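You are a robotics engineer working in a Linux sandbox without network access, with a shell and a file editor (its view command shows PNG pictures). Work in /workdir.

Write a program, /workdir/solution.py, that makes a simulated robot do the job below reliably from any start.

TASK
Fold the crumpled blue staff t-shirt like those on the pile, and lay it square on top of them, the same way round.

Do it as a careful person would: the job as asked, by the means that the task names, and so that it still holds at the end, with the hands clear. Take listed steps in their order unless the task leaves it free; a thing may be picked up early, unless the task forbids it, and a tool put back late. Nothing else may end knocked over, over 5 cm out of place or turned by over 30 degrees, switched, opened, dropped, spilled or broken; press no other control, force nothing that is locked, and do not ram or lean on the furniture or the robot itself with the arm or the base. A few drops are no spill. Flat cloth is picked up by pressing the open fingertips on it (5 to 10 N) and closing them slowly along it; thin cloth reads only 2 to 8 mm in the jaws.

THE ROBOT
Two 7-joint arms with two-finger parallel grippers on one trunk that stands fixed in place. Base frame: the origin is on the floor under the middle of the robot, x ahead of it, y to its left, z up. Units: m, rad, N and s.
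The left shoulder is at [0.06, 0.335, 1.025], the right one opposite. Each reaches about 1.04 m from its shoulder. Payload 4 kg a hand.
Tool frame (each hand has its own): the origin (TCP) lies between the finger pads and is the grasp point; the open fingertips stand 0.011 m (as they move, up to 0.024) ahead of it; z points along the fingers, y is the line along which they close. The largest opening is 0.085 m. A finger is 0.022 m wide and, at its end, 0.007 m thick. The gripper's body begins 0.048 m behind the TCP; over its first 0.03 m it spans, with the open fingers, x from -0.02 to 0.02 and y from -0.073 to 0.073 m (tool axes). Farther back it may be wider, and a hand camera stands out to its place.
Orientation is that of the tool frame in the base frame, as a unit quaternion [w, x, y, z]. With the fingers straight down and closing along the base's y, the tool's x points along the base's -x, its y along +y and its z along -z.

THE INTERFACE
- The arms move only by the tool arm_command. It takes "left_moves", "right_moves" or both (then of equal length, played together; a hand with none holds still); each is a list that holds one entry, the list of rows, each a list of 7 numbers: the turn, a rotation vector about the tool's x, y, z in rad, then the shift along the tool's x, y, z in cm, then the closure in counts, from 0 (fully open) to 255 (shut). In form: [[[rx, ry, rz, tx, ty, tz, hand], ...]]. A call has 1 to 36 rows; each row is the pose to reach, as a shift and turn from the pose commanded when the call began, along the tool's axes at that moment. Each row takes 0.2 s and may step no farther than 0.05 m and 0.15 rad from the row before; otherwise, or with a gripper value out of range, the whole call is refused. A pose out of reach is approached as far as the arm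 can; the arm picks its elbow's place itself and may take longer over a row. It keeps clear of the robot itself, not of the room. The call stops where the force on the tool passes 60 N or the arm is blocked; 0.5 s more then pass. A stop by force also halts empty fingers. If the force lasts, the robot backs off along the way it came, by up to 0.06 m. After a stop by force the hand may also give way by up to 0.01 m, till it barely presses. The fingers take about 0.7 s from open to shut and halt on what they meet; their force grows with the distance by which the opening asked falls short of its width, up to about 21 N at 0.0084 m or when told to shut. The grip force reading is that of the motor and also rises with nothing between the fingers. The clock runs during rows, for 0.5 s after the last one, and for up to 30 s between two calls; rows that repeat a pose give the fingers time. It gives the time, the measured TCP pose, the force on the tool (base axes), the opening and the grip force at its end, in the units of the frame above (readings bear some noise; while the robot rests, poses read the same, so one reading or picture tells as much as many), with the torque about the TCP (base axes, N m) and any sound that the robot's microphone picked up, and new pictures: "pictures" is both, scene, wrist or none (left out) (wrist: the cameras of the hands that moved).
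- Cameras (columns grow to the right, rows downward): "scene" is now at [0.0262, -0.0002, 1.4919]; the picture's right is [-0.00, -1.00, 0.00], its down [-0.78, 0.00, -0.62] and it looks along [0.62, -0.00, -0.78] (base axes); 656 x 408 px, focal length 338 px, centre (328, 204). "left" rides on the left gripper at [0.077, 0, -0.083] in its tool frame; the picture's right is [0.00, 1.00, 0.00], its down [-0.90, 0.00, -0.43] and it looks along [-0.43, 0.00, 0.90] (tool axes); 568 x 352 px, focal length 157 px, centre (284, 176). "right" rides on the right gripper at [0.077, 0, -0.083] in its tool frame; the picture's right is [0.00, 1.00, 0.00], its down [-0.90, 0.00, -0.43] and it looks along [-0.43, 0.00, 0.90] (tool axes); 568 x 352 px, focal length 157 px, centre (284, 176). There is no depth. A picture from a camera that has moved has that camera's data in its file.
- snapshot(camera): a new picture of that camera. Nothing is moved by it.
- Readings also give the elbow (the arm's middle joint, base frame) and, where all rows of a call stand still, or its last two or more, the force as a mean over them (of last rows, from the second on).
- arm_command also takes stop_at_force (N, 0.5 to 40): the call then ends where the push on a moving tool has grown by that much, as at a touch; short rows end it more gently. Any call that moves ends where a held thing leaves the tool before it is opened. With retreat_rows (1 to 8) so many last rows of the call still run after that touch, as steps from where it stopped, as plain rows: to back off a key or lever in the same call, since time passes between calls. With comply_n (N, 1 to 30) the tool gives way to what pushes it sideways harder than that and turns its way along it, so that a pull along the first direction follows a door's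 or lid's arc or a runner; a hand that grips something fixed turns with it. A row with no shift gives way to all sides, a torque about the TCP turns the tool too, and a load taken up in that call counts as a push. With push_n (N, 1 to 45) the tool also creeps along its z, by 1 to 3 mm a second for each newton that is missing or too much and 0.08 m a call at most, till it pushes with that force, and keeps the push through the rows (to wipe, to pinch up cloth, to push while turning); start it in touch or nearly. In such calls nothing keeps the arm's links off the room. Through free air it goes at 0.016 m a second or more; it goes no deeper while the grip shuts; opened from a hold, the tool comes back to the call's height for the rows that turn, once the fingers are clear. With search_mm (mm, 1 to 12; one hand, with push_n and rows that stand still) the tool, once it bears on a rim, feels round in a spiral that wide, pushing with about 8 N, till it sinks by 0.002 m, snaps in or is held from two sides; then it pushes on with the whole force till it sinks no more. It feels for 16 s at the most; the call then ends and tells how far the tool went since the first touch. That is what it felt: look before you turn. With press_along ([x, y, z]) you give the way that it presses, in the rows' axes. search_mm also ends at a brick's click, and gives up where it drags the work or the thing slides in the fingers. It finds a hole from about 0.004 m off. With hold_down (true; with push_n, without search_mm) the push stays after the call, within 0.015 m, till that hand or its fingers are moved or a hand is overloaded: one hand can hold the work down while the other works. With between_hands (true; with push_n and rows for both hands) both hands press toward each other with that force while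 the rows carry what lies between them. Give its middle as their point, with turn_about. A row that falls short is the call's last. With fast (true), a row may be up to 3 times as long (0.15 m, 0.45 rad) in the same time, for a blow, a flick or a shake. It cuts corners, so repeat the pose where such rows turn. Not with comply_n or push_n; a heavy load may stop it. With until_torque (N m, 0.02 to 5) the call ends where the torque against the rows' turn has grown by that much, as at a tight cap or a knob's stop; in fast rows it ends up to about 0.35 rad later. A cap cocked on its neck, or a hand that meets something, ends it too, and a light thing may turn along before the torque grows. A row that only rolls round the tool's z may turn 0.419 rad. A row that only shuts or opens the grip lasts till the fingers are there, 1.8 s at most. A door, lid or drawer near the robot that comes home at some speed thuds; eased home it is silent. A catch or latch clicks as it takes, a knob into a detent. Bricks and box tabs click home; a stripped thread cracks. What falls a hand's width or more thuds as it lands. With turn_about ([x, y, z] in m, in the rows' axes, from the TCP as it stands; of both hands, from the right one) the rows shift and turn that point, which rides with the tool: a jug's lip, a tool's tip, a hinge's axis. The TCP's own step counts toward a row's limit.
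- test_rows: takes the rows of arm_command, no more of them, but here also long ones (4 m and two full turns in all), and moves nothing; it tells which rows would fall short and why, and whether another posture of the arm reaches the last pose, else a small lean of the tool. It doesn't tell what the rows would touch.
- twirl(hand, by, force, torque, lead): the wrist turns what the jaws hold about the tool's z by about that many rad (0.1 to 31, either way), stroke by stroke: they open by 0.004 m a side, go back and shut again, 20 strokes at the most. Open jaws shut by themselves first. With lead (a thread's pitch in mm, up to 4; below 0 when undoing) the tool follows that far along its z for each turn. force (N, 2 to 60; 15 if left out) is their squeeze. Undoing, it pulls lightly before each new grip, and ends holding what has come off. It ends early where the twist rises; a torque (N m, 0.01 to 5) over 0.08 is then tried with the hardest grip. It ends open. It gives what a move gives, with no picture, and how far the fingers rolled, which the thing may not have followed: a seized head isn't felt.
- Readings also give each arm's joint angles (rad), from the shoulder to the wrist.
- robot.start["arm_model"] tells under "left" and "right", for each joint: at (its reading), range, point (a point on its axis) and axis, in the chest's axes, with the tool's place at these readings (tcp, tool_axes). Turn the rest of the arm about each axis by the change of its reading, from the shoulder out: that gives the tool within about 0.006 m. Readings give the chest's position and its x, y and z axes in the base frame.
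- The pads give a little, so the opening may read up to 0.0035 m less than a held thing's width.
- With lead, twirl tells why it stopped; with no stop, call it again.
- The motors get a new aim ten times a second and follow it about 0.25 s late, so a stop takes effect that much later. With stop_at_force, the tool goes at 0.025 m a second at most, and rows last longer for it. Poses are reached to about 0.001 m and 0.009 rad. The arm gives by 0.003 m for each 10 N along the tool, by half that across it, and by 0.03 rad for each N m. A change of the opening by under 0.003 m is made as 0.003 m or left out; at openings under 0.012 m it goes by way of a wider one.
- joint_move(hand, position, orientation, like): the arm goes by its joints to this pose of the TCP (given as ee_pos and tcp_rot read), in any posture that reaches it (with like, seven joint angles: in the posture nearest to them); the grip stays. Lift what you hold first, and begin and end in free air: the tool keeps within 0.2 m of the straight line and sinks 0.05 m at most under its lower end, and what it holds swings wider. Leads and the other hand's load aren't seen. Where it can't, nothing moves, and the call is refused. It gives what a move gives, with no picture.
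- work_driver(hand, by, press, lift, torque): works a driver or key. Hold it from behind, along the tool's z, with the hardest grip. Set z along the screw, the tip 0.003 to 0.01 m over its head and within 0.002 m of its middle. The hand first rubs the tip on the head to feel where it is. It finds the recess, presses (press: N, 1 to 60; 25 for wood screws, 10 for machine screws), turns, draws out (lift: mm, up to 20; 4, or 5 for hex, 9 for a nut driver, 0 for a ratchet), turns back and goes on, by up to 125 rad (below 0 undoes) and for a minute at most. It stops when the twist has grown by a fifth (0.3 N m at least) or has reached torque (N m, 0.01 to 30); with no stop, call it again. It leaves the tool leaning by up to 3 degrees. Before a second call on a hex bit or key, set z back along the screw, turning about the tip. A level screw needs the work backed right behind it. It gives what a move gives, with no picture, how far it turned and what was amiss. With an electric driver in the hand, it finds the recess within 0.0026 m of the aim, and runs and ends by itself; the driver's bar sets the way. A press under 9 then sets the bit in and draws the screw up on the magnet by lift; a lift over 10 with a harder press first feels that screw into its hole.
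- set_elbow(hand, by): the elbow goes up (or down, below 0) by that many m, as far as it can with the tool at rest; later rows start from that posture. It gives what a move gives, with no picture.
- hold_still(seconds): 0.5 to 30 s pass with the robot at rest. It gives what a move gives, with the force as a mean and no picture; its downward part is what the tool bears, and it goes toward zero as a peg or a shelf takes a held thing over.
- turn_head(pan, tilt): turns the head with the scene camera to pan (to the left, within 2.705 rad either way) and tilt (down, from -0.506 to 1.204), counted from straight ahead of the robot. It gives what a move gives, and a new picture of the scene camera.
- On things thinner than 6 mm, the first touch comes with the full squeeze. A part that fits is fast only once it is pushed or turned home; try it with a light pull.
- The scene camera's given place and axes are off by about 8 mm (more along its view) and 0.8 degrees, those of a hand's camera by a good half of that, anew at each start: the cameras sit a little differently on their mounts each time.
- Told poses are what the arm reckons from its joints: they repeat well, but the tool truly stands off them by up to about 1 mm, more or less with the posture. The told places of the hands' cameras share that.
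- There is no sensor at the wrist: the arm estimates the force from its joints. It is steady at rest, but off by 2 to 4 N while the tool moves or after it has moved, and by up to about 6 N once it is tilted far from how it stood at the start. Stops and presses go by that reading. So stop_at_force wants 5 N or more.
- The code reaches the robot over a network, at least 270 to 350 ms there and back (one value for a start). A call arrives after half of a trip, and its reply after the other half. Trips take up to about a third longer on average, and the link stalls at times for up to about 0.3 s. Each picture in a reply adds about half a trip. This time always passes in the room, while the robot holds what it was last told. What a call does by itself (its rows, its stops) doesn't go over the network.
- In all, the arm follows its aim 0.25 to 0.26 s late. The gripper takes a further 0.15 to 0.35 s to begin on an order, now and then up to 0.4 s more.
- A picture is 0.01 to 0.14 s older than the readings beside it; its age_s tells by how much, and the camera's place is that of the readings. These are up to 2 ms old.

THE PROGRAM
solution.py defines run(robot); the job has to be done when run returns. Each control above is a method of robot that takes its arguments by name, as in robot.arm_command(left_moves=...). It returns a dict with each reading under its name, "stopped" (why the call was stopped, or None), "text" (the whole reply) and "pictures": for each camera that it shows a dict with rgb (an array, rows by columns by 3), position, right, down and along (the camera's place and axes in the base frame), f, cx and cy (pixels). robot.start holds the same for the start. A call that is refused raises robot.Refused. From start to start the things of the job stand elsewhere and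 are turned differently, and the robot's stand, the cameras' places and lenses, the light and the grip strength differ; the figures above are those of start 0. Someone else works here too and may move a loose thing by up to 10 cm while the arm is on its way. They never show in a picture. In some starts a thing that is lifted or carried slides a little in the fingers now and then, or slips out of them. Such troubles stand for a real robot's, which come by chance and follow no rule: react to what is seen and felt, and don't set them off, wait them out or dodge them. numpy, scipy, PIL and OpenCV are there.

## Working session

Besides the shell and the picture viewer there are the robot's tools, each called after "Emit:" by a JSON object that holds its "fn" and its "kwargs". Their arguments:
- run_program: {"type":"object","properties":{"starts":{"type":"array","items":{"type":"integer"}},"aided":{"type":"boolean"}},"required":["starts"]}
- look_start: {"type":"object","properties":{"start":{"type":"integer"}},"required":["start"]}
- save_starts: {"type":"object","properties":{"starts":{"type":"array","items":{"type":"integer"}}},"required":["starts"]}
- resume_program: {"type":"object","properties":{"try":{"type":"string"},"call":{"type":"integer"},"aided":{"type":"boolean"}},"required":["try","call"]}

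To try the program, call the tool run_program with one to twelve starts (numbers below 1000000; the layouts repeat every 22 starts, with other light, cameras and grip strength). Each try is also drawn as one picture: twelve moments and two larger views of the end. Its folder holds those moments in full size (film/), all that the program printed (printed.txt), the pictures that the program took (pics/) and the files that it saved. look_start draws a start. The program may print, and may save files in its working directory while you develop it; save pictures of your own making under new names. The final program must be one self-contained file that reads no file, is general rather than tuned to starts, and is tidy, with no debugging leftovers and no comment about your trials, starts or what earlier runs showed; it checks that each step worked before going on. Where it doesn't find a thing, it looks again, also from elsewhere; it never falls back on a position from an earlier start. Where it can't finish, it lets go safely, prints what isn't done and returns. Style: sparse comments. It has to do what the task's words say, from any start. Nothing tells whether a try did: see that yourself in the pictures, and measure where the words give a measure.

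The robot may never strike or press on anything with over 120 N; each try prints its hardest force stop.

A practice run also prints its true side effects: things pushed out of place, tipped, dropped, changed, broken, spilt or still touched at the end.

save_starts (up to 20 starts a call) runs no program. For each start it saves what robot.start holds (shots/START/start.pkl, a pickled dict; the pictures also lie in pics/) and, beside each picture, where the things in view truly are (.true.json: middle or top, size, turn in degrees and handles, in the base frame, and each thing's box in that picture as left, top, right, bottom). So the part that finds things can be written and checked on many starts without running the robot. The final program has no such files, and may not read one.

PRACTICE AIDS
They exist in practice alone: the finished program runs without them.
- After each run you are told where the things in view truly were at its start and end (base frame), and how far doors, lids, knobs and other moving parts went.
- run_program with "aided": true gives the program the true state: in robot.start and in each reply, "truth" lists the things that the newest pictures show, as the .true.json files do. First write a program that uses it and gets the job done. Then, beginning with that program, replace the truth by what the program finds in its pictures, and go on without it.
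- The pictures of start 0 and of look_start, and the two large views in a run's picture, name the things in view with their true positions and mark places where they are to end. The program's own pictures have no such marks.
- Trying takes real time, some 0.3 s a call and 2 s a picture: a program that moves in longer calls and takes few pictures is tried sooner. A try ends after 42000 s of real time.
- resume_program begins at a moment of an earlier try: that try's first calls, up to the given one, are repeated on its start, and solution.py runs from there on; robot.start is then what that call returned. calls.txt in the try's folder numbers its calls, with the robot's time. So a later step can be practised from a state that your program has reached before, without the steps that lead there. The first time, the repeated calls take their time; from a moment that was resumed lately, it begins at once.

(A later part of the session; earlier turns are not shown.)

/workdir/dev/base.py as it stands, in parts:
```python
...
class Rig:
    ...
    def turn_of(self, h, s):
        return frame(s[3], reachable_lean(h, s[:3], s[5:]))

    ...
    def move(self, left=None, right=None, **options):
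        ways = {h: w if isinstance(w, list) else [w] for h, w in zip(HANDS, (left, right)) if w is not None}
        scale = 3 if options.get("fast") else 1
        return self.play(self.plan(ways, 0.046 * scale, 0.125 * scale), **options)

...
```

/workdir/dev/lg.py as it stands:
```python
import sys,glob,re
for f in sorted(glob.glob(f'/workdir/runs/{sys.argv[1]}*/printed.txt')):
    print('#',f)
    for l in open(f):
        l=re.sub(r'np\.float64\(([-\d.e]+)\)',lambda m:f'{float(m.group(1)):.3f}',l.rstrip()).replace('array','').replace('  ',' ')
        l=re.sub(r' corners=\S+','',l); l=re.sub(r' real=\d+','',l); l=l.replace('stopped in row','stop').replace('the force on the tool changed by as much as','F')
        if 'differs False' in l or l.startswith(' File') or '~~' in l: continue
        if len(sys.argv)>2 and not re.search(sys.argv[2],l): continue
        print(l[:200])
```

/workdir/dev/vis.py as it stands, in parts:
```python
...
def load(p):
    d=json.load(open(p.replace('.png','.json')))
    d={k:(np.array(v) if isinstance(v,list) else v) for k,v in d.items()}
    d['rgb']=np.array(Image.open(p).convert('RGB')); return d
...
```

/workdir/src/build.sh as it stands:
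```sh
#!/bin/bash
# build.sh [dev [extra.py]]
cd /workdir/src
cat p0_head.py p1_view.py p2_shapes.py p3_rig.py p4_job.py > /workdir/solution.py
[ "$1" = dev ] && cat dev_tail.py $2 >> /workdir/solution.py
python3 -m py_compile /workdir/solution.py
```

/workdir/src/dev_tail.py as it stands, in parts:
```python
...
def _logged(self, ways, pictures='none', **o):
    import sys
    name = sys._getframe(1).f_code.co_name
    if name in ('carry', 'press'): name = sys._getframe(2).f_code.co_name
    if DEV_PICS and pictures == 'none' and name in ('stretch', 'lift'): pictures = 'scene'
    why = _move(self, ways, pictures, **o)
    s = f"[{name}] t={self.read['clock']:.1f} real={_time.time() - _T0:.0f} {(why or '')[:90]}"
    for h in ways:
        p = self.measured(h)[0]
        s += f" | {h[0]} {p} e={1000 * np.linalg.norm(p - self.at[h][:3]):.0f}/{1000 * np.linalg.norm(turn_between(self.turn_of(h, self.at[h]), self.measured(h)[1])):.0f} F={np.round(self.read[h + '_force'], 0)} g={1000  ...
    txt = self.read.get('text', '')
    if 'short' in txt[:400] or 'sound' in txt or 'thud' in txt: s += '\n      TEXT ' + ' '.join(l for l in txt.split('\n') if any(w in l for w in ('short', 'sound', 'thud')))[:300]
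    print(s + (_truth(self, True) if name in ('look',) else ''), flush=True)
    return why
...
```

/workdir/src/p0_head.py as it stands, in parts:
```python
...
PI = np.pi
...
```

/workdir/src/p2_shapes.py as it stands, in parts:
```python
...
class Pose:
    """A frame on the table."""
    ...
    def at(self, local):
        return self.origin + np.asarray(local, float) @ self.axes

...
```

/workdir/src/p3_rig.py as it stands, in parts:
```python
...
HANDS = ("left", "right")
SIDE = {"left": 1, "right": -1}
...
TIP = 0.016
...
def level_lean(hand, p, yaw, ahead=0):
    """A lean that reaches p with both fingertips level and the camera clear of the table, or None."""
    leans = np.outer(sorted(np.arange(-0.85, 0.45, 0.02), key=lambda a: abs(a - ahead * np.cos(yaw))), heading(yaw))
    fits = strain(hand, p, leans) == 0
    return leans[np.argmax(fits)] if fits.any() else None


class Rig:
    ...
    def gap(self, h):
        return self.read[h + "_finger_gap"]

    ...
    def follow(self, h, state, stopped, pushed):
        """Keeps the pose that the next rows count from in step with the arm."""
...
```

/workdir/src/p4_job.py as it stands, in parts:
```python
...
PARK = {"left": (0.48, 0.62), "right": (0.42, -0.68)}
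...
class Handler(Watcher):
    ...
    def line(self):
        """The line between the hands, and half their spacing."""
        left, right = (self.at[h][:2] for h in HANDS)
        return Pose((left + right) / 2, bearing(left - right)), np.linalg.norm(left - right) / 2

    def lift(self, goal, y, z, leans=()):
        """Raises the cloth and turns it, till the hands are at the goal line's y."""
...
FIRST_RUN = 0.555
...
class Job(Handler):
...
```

```bash
cd /workdir; head -c 1500 runs/042_start54/calls.txt; echo; grep -n SAID runs/042_start54/printed.txt | head -2; grep -n SAID runs/042_start44/printed.txt; grep -B2 -A2 SAID runs/042_start44/printed.txt | cut -c1-250; cat runs/042_start50/printed.txt | cut -c1-500 | head -12; python3 dev/lg.py 042_start48 '==|Attempt|lies_open|SAID|TEXT|\[lift|drag' | cut -c1-190 | sed -n 58,120p
```

```text
1 1.3 s turn_head
2 4.3 s arm_command
3 11.4 s arm_command
4 15.1 s arm_command
5 20.2 s arm_command
6 22.8 s arm_command
7 26.8 s arm_command
8 31.8 s arm_command
9 33.7 s arm_command
10 36.7 s arm_command
11 41.8 s arm_command
12 45.3 s arm_command
13 51.5 s arm_command
14 52.8 s arm_command
15 60.5 s arm_command
16 64.8 s arm_command
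17 67.4 s arm_command
18 74.3 s arm_command
19 78.9 s arm_command
20 82.3 s arm_command
21 87.7 s arm_command
22 88.9 s arm_command
23 94.7 s arm_command
24 98.9 s arm_command
25 101.3 s arm_command
26 112.2 s arm_command
27 116.3 s arm_command
28 118.8 s arm_command
29 124.5 s arm_command
30 130.1 s arm_command
31 135.2 s arm_command
32 140.2 s arm_command
33 142.0 s arm_command
34 146.3 s arm_command
35 152.6 s arm_command
36 154.5 s arm_command
37 156.2 s arm_command
38 160.9 s arm_command
39 163.6 s arm_command
40 169.1 s arm_command
41 170.5 s arm_command
42 177.8 s arm_command
43 182.7 s arm_command
44 184.6 s arm_command
45 191.4 s arm_command
46 196.8 s arm_command
47 202.8 s arm_command
48 204.7 s arm_command
49 208.9 s arm_command
50 213.7 s arm_command
51 218.4 s arm_command
52 221.9 s arm_command
53 226.1 s arm_command
54 231.7 s arm_command
55 233.5 s arm_command
56 236.2 s arm_command
57 241.3 s arm_command
58 244.4 s arm_command
59 249.9 s arm_command
60 251.3 s arm_command
61 258.9 s arm_command
62 263.6 s arm_command
63 265.6 s arm_command
64 272.5 s arm_command
65 278.1 s arm_command
66 280.7 s arm_command
67 286.4 s arm_comm
173:      SAID left hand out of reach, approached as far as the arm can: row 17 (row 17: joint 1 at its end (1 is at the shoulder); short by 0.03 m and 0.07 rad) left joints allow a turn about the tool's z of: [3.665, -2.443] right joints allow a turn about the tool's z of: [3.142, -4.887]
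174:      SAID left hand out of reach, approached as far as the arm can: row 1 (row 1: joint 1 at its end (1 is at the shoulder); short by 0.035 m and 0.087 rad) left joints allow a turn about the tool's z of: [3.665, -2.443] right joints allow a turn about the tool's z of: [2.967, -5.061]
132:      SAID left hand out of reach, approached as far as the arm can: row 4 (row 4: the arm would meet the other arm; short by 0.006 m and 0.0 rad) left joints allow a turn about the tool's z of: [4.887, -1.222] right joints allow a turn about the tool's z of: [3.142, -3.142]
[lay] t=355.2 real=4399  | l [ 0.548 -0.271  0.839] e=3/7 F=[ 3. -0. -1.] g=6.1 | r [ 0.804 -0.269  0.839] e=5/9 F=[-2. -0. -0.] g=6.5
[lay] t=356.7 real=4432  | l [ 0.55  -0.327  0.804] e=3/6 F=[3. 1. 3.] g=6.5 | r [ 0.801 -0.322  0.804] e=3/16 F=[0. 2. 2.] g=6.5
      SAID left hand out of reach, approached as far as the arm can: row 4 (row 4: the arm would meet the other arm; short by 0.006 m and 0.0 rad) left joints allow a turn about the tool's z of: [4.887, -1.222] right joints allow a turn about the too
[look] t=367.7 real=4544  | l [0.484 0.62  1.051] e=4/8 F=[-1. -1. -0.] g=42.2 | r [ 0.419 -0.678  1.054] e=4/10 F=[-1.  0.  1.] g=41.4
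      corners=[[0.865,-0.35,0.789],[0.741,0.097,0.741],[0.543,-0.015,0.759],[0.526,-0.354,0.791]] top_z=0.809 own_corners=[[0.833,-0.029,0.742],[0.823,-0.239,0.783],[0.729,-0.173,0.787],[0.741,0.097,0.741]] lies_open=0.39 neck=[0.866,-0.244,0.781]
[survey] t=5.0 real=5  | l [0.64  0.161 1.041] e=1/2 F=[-1.  0.  0.] g=85.1 | r [ 0.66  -0.418  1.04 ] e=2/0 F=[1. 1. 0.] g=85.1
      SAID left hand out of reach, approached as far as the arm can: row 2 (row 2: joint 6, 7 at its end (1 is at the shoulder); short by 0.002 m and 0.14 rad) left joints allow a turn about the tool's z of: [6.283, 0.0] right joints allow a turn about the tool's z of: [6.283, -0.175]
[survey] t=7.6 real=7  | l [0.638 0.161 1.04 ] e=2/3038 F=[0. 1. 0.] g=85.1 | r [ 0.66  -0.42   1.041] e=1/2905 F=[-1. -0.  0.] g=85.1
      SAID left hand out of reach, approached as far as the arm can: row 1 (row 1: joint 6, 7 at its end (1 is at the shoulder); short by 0.001 m and 0.14 rad) left joints allow a turn about the tool's z of: [6.283, 0.0] right joints allow a turn about the tool's z of: [6.109, -0.349]
      SAID left hand out of reach, approached as far as the arm can: row 1 (row 1: joint 6, 7 at its end (1 is at the shoulder); short by 0.002 m and 0.122 rad) left joints allow a turn about the tool's z of: [6.283, 0.0] right joints allow a turn about the tool's z of: [5.934, -0.524]
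      SAID left hand out of reach, approached as far as the arm can: row 1 (row 1: joint 6, 7 at its end (1 is at the shoulder); short by 0.004 m and 0.122 rad) left joints allow a turn about the tool's z of: [6.283, 0.0] right joints allow a turn about the tool's z of: [5.934, -0.698]
      SAID left hand out of reach, approached as far as the arm can: row 1 (row 1: joint 6, 7 at its end (1 is at the shoulder); short by 0.006 m and 0.122 rad) left joints allow a turn about the tool's z of: [6.283, 0.0] right joints allow a turn about the tool's z of: [5.76, -0.698]
      SAID left hand out of reach, approached as far as the arm can: row 1 (row 1: joint 6, 7 at its end (1 is at the shoulder); short by 0.008 m and 0.122 rad) left joints allow a turn about the tool's z of: [6.283, 0.0] right joints allow a turn about the tool's z of: [5.76, -0.873]
      SAID left hand out of reach, approached as far as the arm can: row 1 (row 1: joint 6, 7 at its end (1 is at the shoulder); short by 0.01 m and 0.122 rad) left joints allow a turn about the tool's z of: [6.283, 0.0] right joints allow a turn about the tool's z of: [5.585, -1.047]
      SAID left hand out of reach, approached as far as the arm can: row 1 (row 1: joint 6, 7 at its end (1 is at the shoulder); short by 0.013 m and 0.122 rad) left joints allow a turn about the tool's z of: [6.283, 0.0] right joints allow a turn about the tool's z of: [5.585, -1.047]
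      SAID left hand out of reach, approached as far as the arm can: row 1 (row 1: joint 6, 7 at its end (1 is at the shoulder); short by 0.012 m and 0.105 rad) left joints allow a turn about the tool's z of: [6.283, 0.0] right joints allow a turn about the tool's z of: [5.585, -1.047]
[survey] t=17.5 real=19 the arms fall short | l [0.626 0.182 1.035] e=0/1926 F=[ 1.  1. -0.] g=85.1 | r [ 0.623 -0.459  1.042] e=0/1067 F=[1. 1. 2.] g=85.1
[lift] t=442.1 | l [0.416 0.355 1.371] e=6/11 F=[ 0. -0. 1.] g=2.8 | r [ 0.367 -0.169 1.367] e=8/5 F=[ 0. -1. -1.] g=4.4
   top_z=0.77 own_corners=[[0.48,-0.204,0.747],[0.928,-0.265,0.742],[0.868,0.3,0.75],[0.458,0.298,0.672]] lies_open=0.87 neck=[0.766,0.421,0.742]
 == lying_flat None
 == side_spots ({'left': ([0.512, 0.325]), 'right': ([ 0.525, -0.1 ])}, {'left': 1.600, 'right': -1.541})
[lift] t=481.1 | l [0.424 0.333 1.375] e=4/8 F=[ 0. 0. -1.] g=2.4 | r [ 0.366 -0.094 1.373] e=7/8 F=[ 1. -1. -1.] g=4.0
   top_z=0.782 own_corners=[[0.837,-0.22,0.747],[0.493,-0.252,0.743],[0.465,0.244,0.653],[0.88,0.265,0.75]] lies_open=0.84 neck=[0.735,0.371,0.742]
 == lying_flat None
 == side_spots ({'left': ([0.555, 0.312]), 'right': ([ 0.51 , -0.232])}, {'left': 1.488, 'right': -1.653})
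[lift] t=512.9 | l [0.388 0.313 1.348] e=4/7 F=[ 0. 0. -1.] g=3.6 | r [ 0.395 -0.24  1.346] e=5/5 F=[ 0. 0. -2.] g=3.6
   top_z=0.771 own_corners=[[0.502,-0.246,0.742],[0.909,-0.249,0.764],[0.773,0.269,0.75],[0.466,0.286,0.663]] lies_open=0.82 neck=[0.754,0.418,0.742]
 == lying_flat (([0.744, 0.428]), 89.000)
 == cross_spots ({'left': ([0.933, 0.079]), 'right': ([0.52 , 0.087])}, {'left': 3.124, 'right': -3.159})
   top_z=0.773 own_corners=[[0.53,-0.246,0.742],[0.999,-0.245,0.762],[0.845,0.215,0.756],[0.459,0.279,0.69]] lies_open=0.9 neck=[0.779,0.413,0.742]
 == sweep_flap True
 == lying_flat (([0.769, 0.424]), 90.700)
 == cross_spots ({'left': ([0.968, 0.081]), 'right': ([0.555, 0.076])}, {'left': 3.153, 'right': -3.130})
 == sweep_flap False
 == spread (([0.769, 0.424]), 90.700)
 == cross_spots ({'left': ([0.968, 0.081]), 'right': ([0.555, 0.076])}, {'left': 3.153, 'right': -3.130})
[lift] t=561.4 | l [0.894 0.486 1.12 ] e=7/21 F=[-1. 0. 0.] g=2.4 | r [0.463 0.483 1.121] e=6/5 F=[ 2. -2. -1.] g=2.8
   top_z=0.774 own_corners=[[0.471,0.301,0.698],[0.847,0.316,0.742],[0.944,0.234,0.742],[0.457,0.212,0.589]] lies_open=0.46 neck=[0.656,0.372,0.742]
 == find_pile None (([ 0.704, -0.5 ]), -1.300)
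   top_z=0.774 own_corners=[[0.471,0.301,0.698],[0.847,0.316,0.742],[0.944,0.234,0.742],[0.457,0.212,0.589]] lies_open=0.46 neck=[0.656,0.372,0.742]
 == find_pile None (([ 0.7 , -0.185]), -0.200)
 == mark (([0.657, 0.142]), 91.400)
 == measure_fold (([0.657, 0.142]), 91.400) 0.125
 == heights [0.006 0.008 0.01 0.014 0.018 0.022]
[lift] t=624.6 | l [ 0.777 -0.14  1.288] e=7/4 F=[-4. 1. 1.] g=6.0 | r [ 0.542 -0.144 1.282] e=10/7 F=[ 3. -2. -1.] g=5.6
   top_z=0.796 own_corners=[[0.803,0.254,0.75],[0.815,0.058,0.751],[0.734,-0.119,0.796],[0.725,0.213,0.743]] lies_open=0.42 neck=[0.864,0.211,0.742]
 == mark (([0.638, 0.228]), 2.200)
 == measure_fold (([0.638, 0.228]), 2.200) 0.14100000000000001
 == heights [0.008 0.008 0.01 0.014 0.018 0.02 ]
[lift] t=667.7 | l [0.543 0.154 1.254] e=6/6 F=[ 2. 0. -1.] g=3.6 | r [0.792 0.15 1.249] e=11/10 F=[-1. -1. -0.] g=6.0
   top_z=0.81 own_corners=[[0.83,-0.051,0.742],[0.825,-0.285,0.784],[0.742,-0.174,0.781],[0.768,0.063,0.754]] lies_open=0.38 neck=[0.889,-0.265,0.778]
Attempt 2 failed: the shirt's print is not to be seen
   top_z=0.81 own_corners=[[0.83,-0.051,0.742],[0.825,-0.285,0.784],[0.742,-0.174,0.781],[0.768,0.063,0.754]] lies_open=0.38 neck=[0.889,-0.265,0.778]
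 == single_hold ({'right': ([ 0.831, -0.096])}, {'right': -1.971})
[drag_out] t=729.4 | r [0.651 0.115 0.793] e=3/4 F=[ 0. -2. 2.] g=4.4
[drag_out] t=731.3 | r [0.652 0.085 0.909] e=2/7 F=[-1. -1. -1.] g=64.8
   top_z=0.865 own_corners=[[0.662,0.085,0.76],[0.665,0.208,0.751],[0.662,0.123,0.741],[0.727,0.181,0.741]] lies_open=0.13 neck=[0.621,0.136,0.79]
 == single_hold ({'right': ([ 0.83 , -0.276])}, {'right': -1.971})
   top_z=0.865 own_corners=[[0.662,0.085,0.76],[0.665,0.208,0.751],[0.662,0.123,0.741],[0.727,0.181,0.741]] lies_open=0.13 neck=[0.621,0.136,0.79]
 == single_hold ({'right': ([ 0.701, -0.095])}, {'right': -1.571})
   top_z=0.865 own_corners=[[0.662,0.085,0.76],[0.665,0.208,0.751],[0.662,0.123,0.741],[0.727,0.181,0.741]] lies_open=0.13 neck=[0.621,0.136,0.79]
 == single_hold ({'right': ([ 0.7 , -0.275])}, {'right': -1.571})
   top_z=0.865 own_corners=[[0.662,0.085,0.76],[0.665,0.208,0.751],[0.662,0.123,0.741],[0.727,0.181,0.741]] lies_open=0.13 neck=[0.621,0.136,0.79]
 == single_hold ({'right': ([ 0.581, -0.095])}, {'right': -1.571})
   top_z=0.865 own_corners=[[0.662,0.085,0.76],[0.665,0.208,0.751],[0.662,0.123,0.741],[0.727,0.181,0.741]] lies_open=0.13 neck=[0.621,0.136,0.79]
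 == single_hold ({'right': ([ 0.58 , -0.275])}, {'right': -1.571})
   top_z=0.865 own_corners=[[0.662,0.085,0.76],[0.665,0.208,0.751],[0.662,0.123,0.741],[0.727,0.181,0.741]] lies_open=0.13 neck=[0.621,0.136,0.79]
Attempt 3 failed: the shirt would not come off the pile
   top_z=0.865 own_corners=[[0.662,0.085,0.76],[0.665,0.208,0.751],[0.662,0.123,0.741],[0.727,0.181,0.741]] lies_open=0.13 neck=[0.621,0.136,0.79]
 == single_hold ({'right': ([ 0.831, -0.096])}, {'right': -1.971})
   top_z=0.865 own_corners=[[0.662,0.085,0.76],[0.665,0.208,0.751],[0.662,0.123,0.741],[0.727,0.181,0.741]] lies_open=0.13 neck=[0.621,0.136,0.79]
 == single_hold ({'right': ([ 0.83 , -0.276])}, {'right': -1.971})
   top_z=0.865 own_corners=[[0.662,0.085,0.76],[0.665,0.208,0.751],[0.662,0.123,0.741],[0.727,0.181,0.741]] lies_open=0.13 neck=[0.621,0.136,0.79]
 == single_hold ({'right': ([ 0.701, -0.095])}, {'right': -1.571})
   top_z=0.865 own_corners=[[0.662,0.085,0.76],[0.665,0.208,0.751],[0.662,0.123,0.741],[0.727,0.181,0.741]] lies_open=0.13 neck=[0.621,0.136,0.79]
 == single_hold ({'right': ([ 0.7 , -0.275])}, {'right': -1.571})
   top_z=0.865 own_corners=[[0.662,0.085,0.76],[0.665,0.208,0.751],[0.662,0.123,0.741],[0.727,0.181,0.741]] lies_open=0.13 neck=[0.621,0.136,0.79]
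 == single_hold ({'right': ([ 0.581, -0.095])}, {'right': -1.571})
   top_z=0.865 own_corners=[[0.662,0.085,0.76],[0.665,0.208,0.751],[0.662,0.123,0.741],[0.727,0.181,0.741]] lies_open=0.13 neck=[0.621,0.136,0.79]
 == single_hold ({'right': ([ 0.58 , -0.275])}, {'right': -1.571})
```

```bash
cd /workdir; cat dev/mkx.py; python3 - <<'E'
import pickle,numpy as np
np.set_printoptions(precision=3,suppress=True)
s=pickle.load(open('shots/72/start.pkl','rb'))
print(s.keys())
print(s['arm_model'])
E
```

```text
"""mkx.py state.pkl body.py -> builds solution.py that restores the job and runs body(job, robot)"""
import sys,subprocess
blob=open(sys.argv[1],'rb').read()
src=open(sys.argv[2]).read()
open('/workdir/src/extra.py','w').write(f"\nBLOB = {blob!r}\n{src}\ndef run(robot):\n    job = restore(robot, BLOB)\n    job.see(job.picture('scene'))\n    body(job, robot)\n")
subprocess.run(['./build.sh','dev','extra.py'],cwd='/workdir/src',check=True)
dict_keys(['stopped', 'text', 'clock', 'left_ee_pos', 'left_tcp_rot', 'left_force', 'left_wrist_torque', 'left_finger_gap', 'left_gripper_force', 'left_joint angles', 'left_elbow', 'right_ee_pos', 'right_tcp_rot', 'right_force', 'right_wrist_torque', 'right_finger_gap', 'right_gripper_force', 'right_joint angles', 'right_elbow', 'chest position', 'chest axes', 'head pan, tilt', 'pictures', 'arm_model'])
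{'left': {'at': [2.30977, -0.4098, 1.56957, 1.6078, 0.40998, 1.53606, 2.38953], 'range': [[-3.05433, 3.05433], [-2.19911, 2.19911], [-3.05433, 3.05433], [0.03491, 2.53073], [-3.05433, 3.05433], [-2.04204, 2.04204], [-3.05433, 3.05433]], 'point': [[0.06, 0.33, -0.1284], [0.064, 0.3264, 0.0], [0.1251, 0.3841, 0.193], [0.1777, 0.4417, 0.3885], [0.3254, 0.2946, 0.384], [0.4024, 0.222, 0.3805], [0.4025, 0.2217, 0.213]], 'axis': [[0.0, 0.0, -1.0], [0.7392, -0.6735, 0.0], [0.2684, 0.2945, 0.9172], [0.6187, 0.6771, -0.3985], [0.728, -0.6848, -0.0335], [0.6852, 0.7284, -0.0001], [0.0008, -0.0009, -1.0]], 'slides': [False, False, False, False, False, False, False], 'tcp': [0.4026, 0.2216, 0.071], 'tool_axes': [[-1.0, 0.0028, -0.0008], [0.0028, 1.0, -0.0009], [0.0008, -0.0009, -1.0]]}, 'right': {'at': [0.09303, 0.60319, -0.60685, 1.26833, 0.33598, 1.36921, 2.46022], 'range': [[-3.05433, 3.05433], [-2.19911, 2.19911], [-3.05433, 3.05433], [0.03491, 2.53073], [-3.05433, 3.05433], [-2.04204, 2.04204], [-3.05433, 3.05433]], 'point': [[0.06, -0.33, -0.1284], [0.0605, -0.3354, 0.0], [0.1799, -0.3306, 0.1732], [0.2953, -0.3146, 0.3486], [0.4504, -0.1809, 0.309], [0.5308, -0.1153, 0.2879], [0.5308, -0.1151, 0.1204]], 'axis': [[0.0, 0.0, 1.0], [-0.0929, 0.9957, 0.0], [-0.5649, -0.0527, -0.8235], [-0.5439, 0.7743, 0.3235], [-0.7606, -0.6177, 0.1996], [-0.6303, 0.7763, 0.0005], [-0.0002, -0.0008, 1.0]], 'slides': [False, False, False, False, False, False, False], 'tcp': [0.5308, -0.115, -0.0216], 'tool_axes': [[-1.0, -0.0006, -0.0002], [-0.0006, 1.0, 0.0008], [0.0002, 0.0008, -1.0]]}}
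```

```bash
cd /workdir; python3 dev/lg.py 042_start48 | cut -c1-180 | awk '/t=644/,/t=736/' | head -50; awk '$2>660 && $2<740' runs/042_start48/calls.txt | tr '\n' ';'; ls runs/042_start48/pics | grep png | awk -F_ '$1>165 && $1<200' | tr '\n' ' '
```

```text
161 663.6 s arm_command;162 667.7 s arm_command;163 672.5 s arm_command;164 674.1 s arm_command;165 681.0 s arm_command;166 684.7 s arm_command;167 686.6 s arm_command;168 688.5 s arm_command;169 690.6 s arm_command;170 695.5 s arm_command;171 697.6 s arm_command;172 702.4 s arm_command;173 704.4 s arm_command;174 707.9 s arm_command;175 709.9 s arm_command;176 711.2 s arm_command;177 718.7 s arm_command;178 720.3 s arm_command;179 725.0 s arm_command;180 729.4 s arm_command;181 731.3 s arm_command;182 736.0 s arm_command;166_scene.png 169_scene.png 170_left.png 171_left.png 172_left.png 173_left.png 174_scene.png 177_scene.png 180_scene.png 181_right.png 182_right.png 183_right.png 184_right.png 186_scene.png 187_scene.png 197_scene.png 198_scene.png 
```

```bash
cd /workdir; python3 dev/lg.py 042_start48 | cut -c1-180 | awk '/t=64[0-9]\./{f=1} /t=736/{f=0} f' | head -50; python3 - <<'E'
from PIL import Image
d='runs/042_start48/pics/'
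n=['169_scene','177_scene','180_scene','181_right','182_right','197_scene']
W=Image.new('RGB',(656*2,408*3))
for i,k in enumerate(n):
    W.paste(Image.open(d+k+'.png'),(656*(i%2),408*(i//2)))
W.save('pics/t.png')
E
```

```text
[mark] t=642.7 | l [0.586 0.221 1.03 ] e=1/4 F=[1. 0. 0.] g=85.2
 == mark (([0.638, 0.228]), 2.200)
 == measure_fold (([0.638, 0.228]), 2.200) 0.14100000000000001
[heights] t=645.2 | l [0.636 0.296 1.03 ] e=1/4 F=[ 0. -0. -1.] g=85.2
[heights] t=647.1 | l [0.7  0.2  1.031] e=2/3 F=[0. 1. 0.] g=85.2
[heights] t=649.0 | l [0.58 0.161 1.03 ] e=2/5 F=[1. 1. 1.] g=85.2
 == heights [0.008 0.008 0.01 0.014 0.018 0.02 ]
[grab] t=654.6 | l [0.533 0.093 0.84 ] e=1/6 F=[ 0. -1. 1.] g=58.4 | r [0.768 0.104 0.843] e=3/4 F=[ 1. -2. -0.] g=58.0
[grab] t=657.2 | l [0.533 0.092 0.755] e=1/6 F=[-0. -1. 1.] g=58.4 | r [0.769 0.102 0.754] e=1/6 F=[-1. -1. 1.] g=58.0
[grab] t=663.6 | l [0.536 0.091 0.755] e=0/10 F=[-1. -0. 9.] g=4.0 | r [0.772 0.103 0.755] e=0/7 F=[-0. -1. 10.] g=6.0
[lift] t=667.7 | l [0.543 0.154 1.254] e=6/6 F=[ 2. 0. -1.] g=3.6 | r [0.792 0.15 1.249] e=11/10 F=[-1. -1. -0.] g=6.0
[lay] t=672.5 | l [ 0.546 -0.274 0.841] e=2/3 F=[ 0. -1. 1.] g=3.6 | r [ 0.787 -0.273 0.84 ] e=2/9 F=[-1. -1. -0.] g=6.0
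[lay] t=674.1 | l [ 0.546 -0.329 0.803] e=2/4 F=[1. 2. 3.] g=3.6 | r [ 0.788 -0.327 0.804] e=3/5 F=[-1. 0. 2.] g=6.0
[look] t=681.0 | l [0.48 0.619 1.049] e=1/2 F=[ 1. 0. -0.] g=41.6 | r [ 0.422 -0.683 1.049] e=3/6 F=[-0. -1. -1.] g=42.0
   top_z=0.81 own_corners=[[0.83,-0.051,0.742],[0.825,-0.285,0.784],[0.742,-0.174,0.781],[0.768,0.063,0.754]] lies_open=0.38 neck=[0.889,-0.265,0.778]
[mark] t=684.7 | r [ 0.595 -0.223 1.073] e=2/7 F=[ 0. -2. -1.] g=85.2
[mark] t=686.6 | r [ 0.666 -0.223 1.075] e=0/7 F=[-0. -2. -0.] g=85.2
[mark] t=688.5 | r [ 0.596 -0.144 1.075] e=0/7 F=[ 0. -2. -1.] g=85.2
[mark] t=690.6 | r [ 0.597 -0.304 1.076] e=1/6 F=[-0. -1. 0.] g=85.2
Attempt 2 failed: the shirt's print is not to be seen
[recover] t=695.5 | l [0.479 0.62 1.049] e=1/3 F=[ 0. -0. 1.] g=65.6 | r [ 0.422 -0.68  1.053] e=3/4 F=[ 0. -1. -0.] g=65.2
[look] t=697.6 | l [0.479 0.62 1.049] e=1/2 F=[ 0. -0. 1.] g=65.6 | r [ 0.419 -0.681 1.049] e=2/3 F=[ 0. -1. 1.] g=65.2
   top_z=0.81 own_corners=[[0.83,-0.051,0.742],[0.825,-0.285,0.784],[0.742,-0.174,0.781],[0.768,0.063,0.754]] lies_open=0.38 neck=[0.889,-0.265,0.778]
 == single_hold ({'right': ([ 0.831, -0.096])}, {'right': -1.971})
[grab] t=702.4 | r [ 0.829 -0.095 0.878] e=3/5 F=[ 1. -1. -0.] g=49.2
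[grab] t=704.4 | r [ 0.83 -0.096 0.792] e=1/3 F=[ 2. -1. 2.] g=49.2
[grab] t=707.9 | r [ 0.83 -0.094 0.794] e=0/5 F=[-2. 0. 8.] g=2.0
[grab] t=709.9 | r [ 0.83 -0.096 0.813] e=7/9 F=[-1. -1. -0.] g=56.4
[grab] t=711.2 | r [ 0.83 -0.094 0.793] e=1/4 F=[ 1. -2. -1.] g=56.4
[grab] t=718.7 | r [ 0.83 -0.092 0.794] e=0/8 F=[-2. -2. 9.] g=6.0
[recover] t=720.3 | l [0.479 0.62 1.049] e=2/2 F=[ 1. -1. 2.] g=65.6
[drag_out] t=729.4 | r [0.651 0.115 0.793] e=3/4 F=[ 0. -2. 2.] g=4.4
[drag_out] t=731.3 | r [0.652 0.085 0.909] e=2/7 F=[-1. -1. -1.] g=64.8
```

View /workdir/pics/t.png

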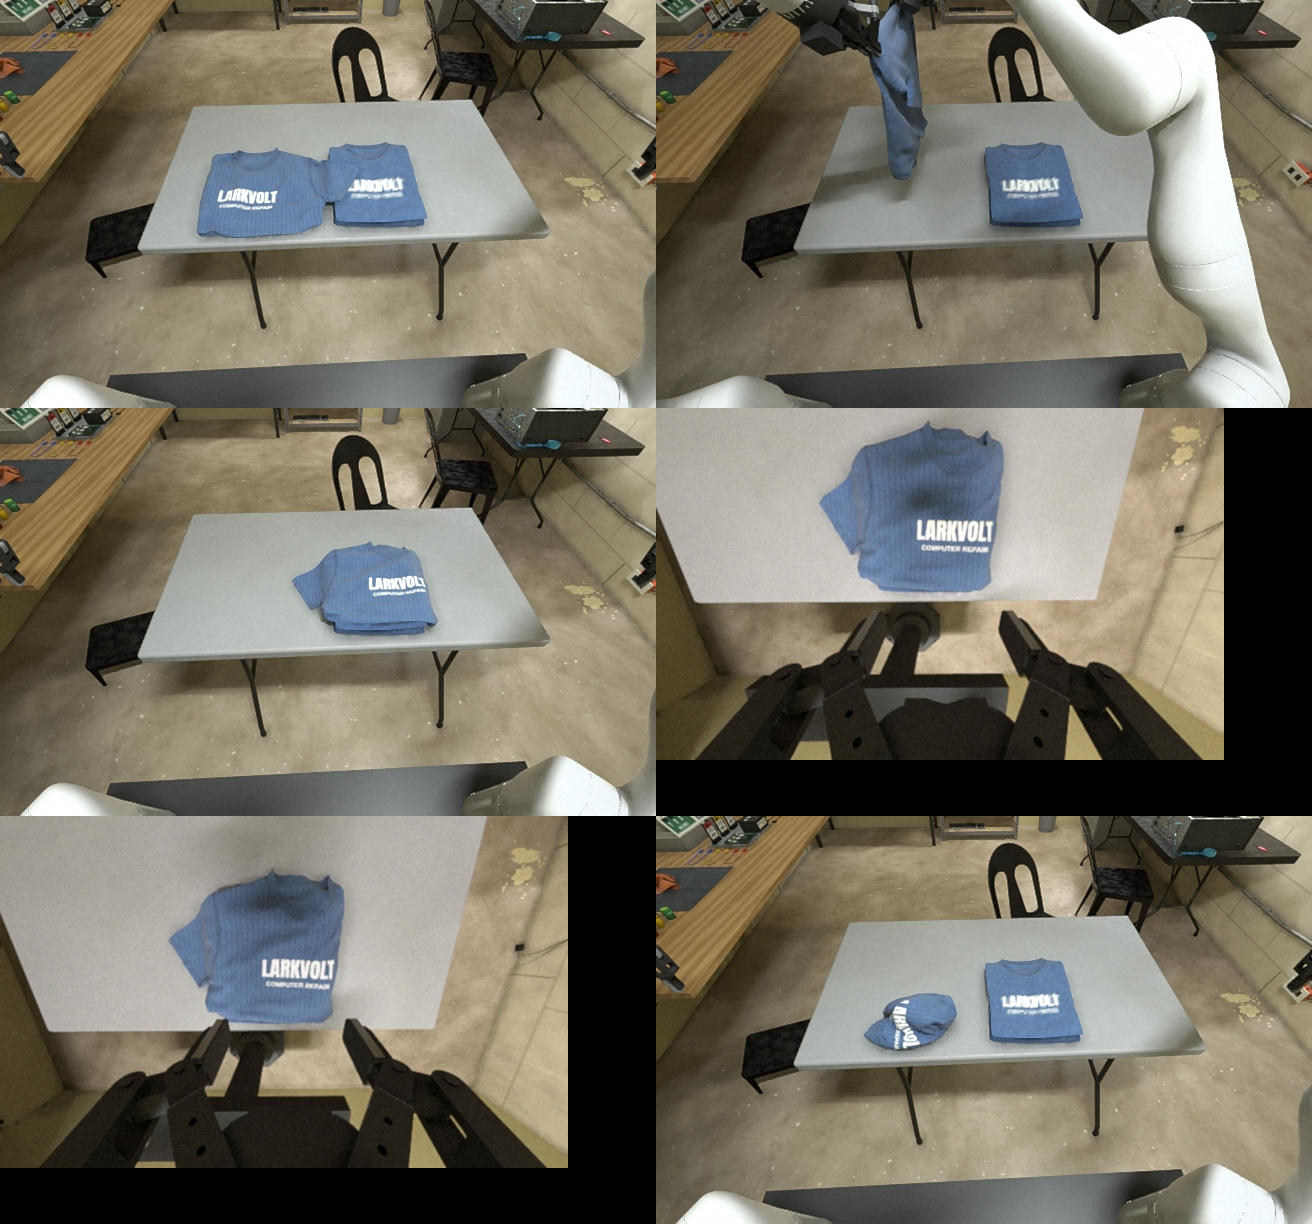

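```bash
cd /workdir/src; python3 - <<'E'
s=open('dev_tail.py').read()
s=s.replace('''g={1000 * self.gap(h):.1f}"\n''','''g={1000 * self.gap(h):.1f}"\n    s += ''.join(f" q{h[0]}={np.round(self.read[h + '_joint angles'], 1).tolist()}".replace(', ', ',') for h in ways)\n''',1)
open('dev_tail.py','w').write(s)
E
cat > extra.py <<'E'

def run(robot):
    job = Job(robot)
    for h in HANDS:
        print(h, np.round(job.read[h + '_joint angles'], 2))
    for h in HANDS:
        st = np.array([0.5, 0.25 * SIDE[h], 1.05, 0, 0, 0, 0])
        R = job.turn_of(h, st)
        try:
            r = robot.joint_move(hand=h, position=(st[:3] - TIP * R[:, 2]).tolist(), orientation=np.roll(Rot.from_matrix(R).as_quat(), 1).tolist(), like=[-0.2, 0.5, -0.7, 1.4, 0.3, 1.4, 2.6])
            print(r['clock'], r['stopped'], np.round(r[h + '_joint angles'], 2), r[h + '_ee_pos'], r['text'][:200].replace('\n', ' / '))
            job.read = {**job.read, 'pictures': {}, **r}
            job.follow(h, st, r['stopped'], False)
        except robot.Refused as e:
            print('refused', e)
    for yaw in (0, PI):
        job.move({h: [dict(xy=(x, y), z=1.04, yaw=SIDE[h] * yaw, grip=0)] for h, (x, y) in zip(HANDS, ((0.64, 0.16), (0.66, -0.42)))})
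    def park():
        job.move({h: [dict(xy=PARK[h], z=1.05, lean=(0, 0))] for h in HANDS})
    job.move({h: [dict(xy=PARK[h], z=1.05, yaw=SIDE[h] * PI / 2)] for h in HANDS})
    if abs(robot.start['left_joint angles'][0]) > 2 or robot.start['left_joint angles'][6] < 0: return
    seq = [((0.623, 0.255), (0.61, -0.072), 1.53, -1.611, None), ((0.51, 0.14), (0.68, -0.275), 1.96, -1.182, None), ((0.542, 0.328), (0.532, -0.198), 1.552, -1.59, 'right'),
           ((0.656, 0.34), (0.752, 0.1), 1.951, -1.79, None), ((0.639, 0.078), (0.615, -0.218), 1.493, -1.649, 'right'), ((0.561, 0.17), (0.66, -0.206), 1.828, -1.314, None),
           ((0.527, 0.207), (0.621, -0.161), 1.822, -1.32, None), ((0.528, -0.105), (0.963, -0.11), 3.13, -3.011, 'left'), ((0.642, 0.426), (0.521, 0.178), 1.115, -2.027, None),
           ((0.508, -0.052), (0.963, -0.078), 3.087, -3.055, None), ((0.51, 0.218), (0.555, -0.267), 1.663, -1.478, None)]
    job.table, job.near_edge, job.left_edge, job.pile = 0.74, 0.48, 0.51, Pose((0.71, -0.5), 0)
    job.holds = lambda h: True
    for a, b, ya, yb, drag in seq:
        print('--- cycle')
        spots, yaws = dict(left=np.array(a), right=np.array(b)), dict(left=ya, right=yb)
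        job.move({h: [dict(xy=spots[h], z=0.88, yaw=yaws[h], lean=level_lean(h, np.r_[spots[h], 0.75], yaws[h]))] for h in HANDS})
        goal = Pose((0.48 + FIRST_RUN, 0.075), PI / 2)
        job.lift(goal, FIRST_RUN + 0.09, 1.42)
        along = np.r_[job.line()[0].axes[0], 0]
        job.move({h: [dict(by=SIDE[h] * 0.05 * along)] for h in HANDS})
        if drag:
            o = HANDS[drag == 'left']
            job.move({o: [dict(xy=PARK[o], z=1.05, lean=(0, 0))]})
            start, end = (-0.18, 0.41) if drag == 'left' else (0.3, -0.2)
            job.move({drag: [dict(xy=(0.65, start), z=1.48, yaw=SIDE[drag] * PI, lean=(0, 0)), dict(xy=(0.65, end), z=0.88)]})
        else:
            half = job.line()[1]
            job.move({h: [dict(xy=goal.at([SIDE[h] * half, y]), z=z, lean=(0, 0)) for y, z in [(FIRST_RUN + 0.07, 1.12), (0.25, 0.91), (0, 0.86)]] for h in HANDS})
        park()
E
./build.sh dev extra.py
```

```text
(no output)
```

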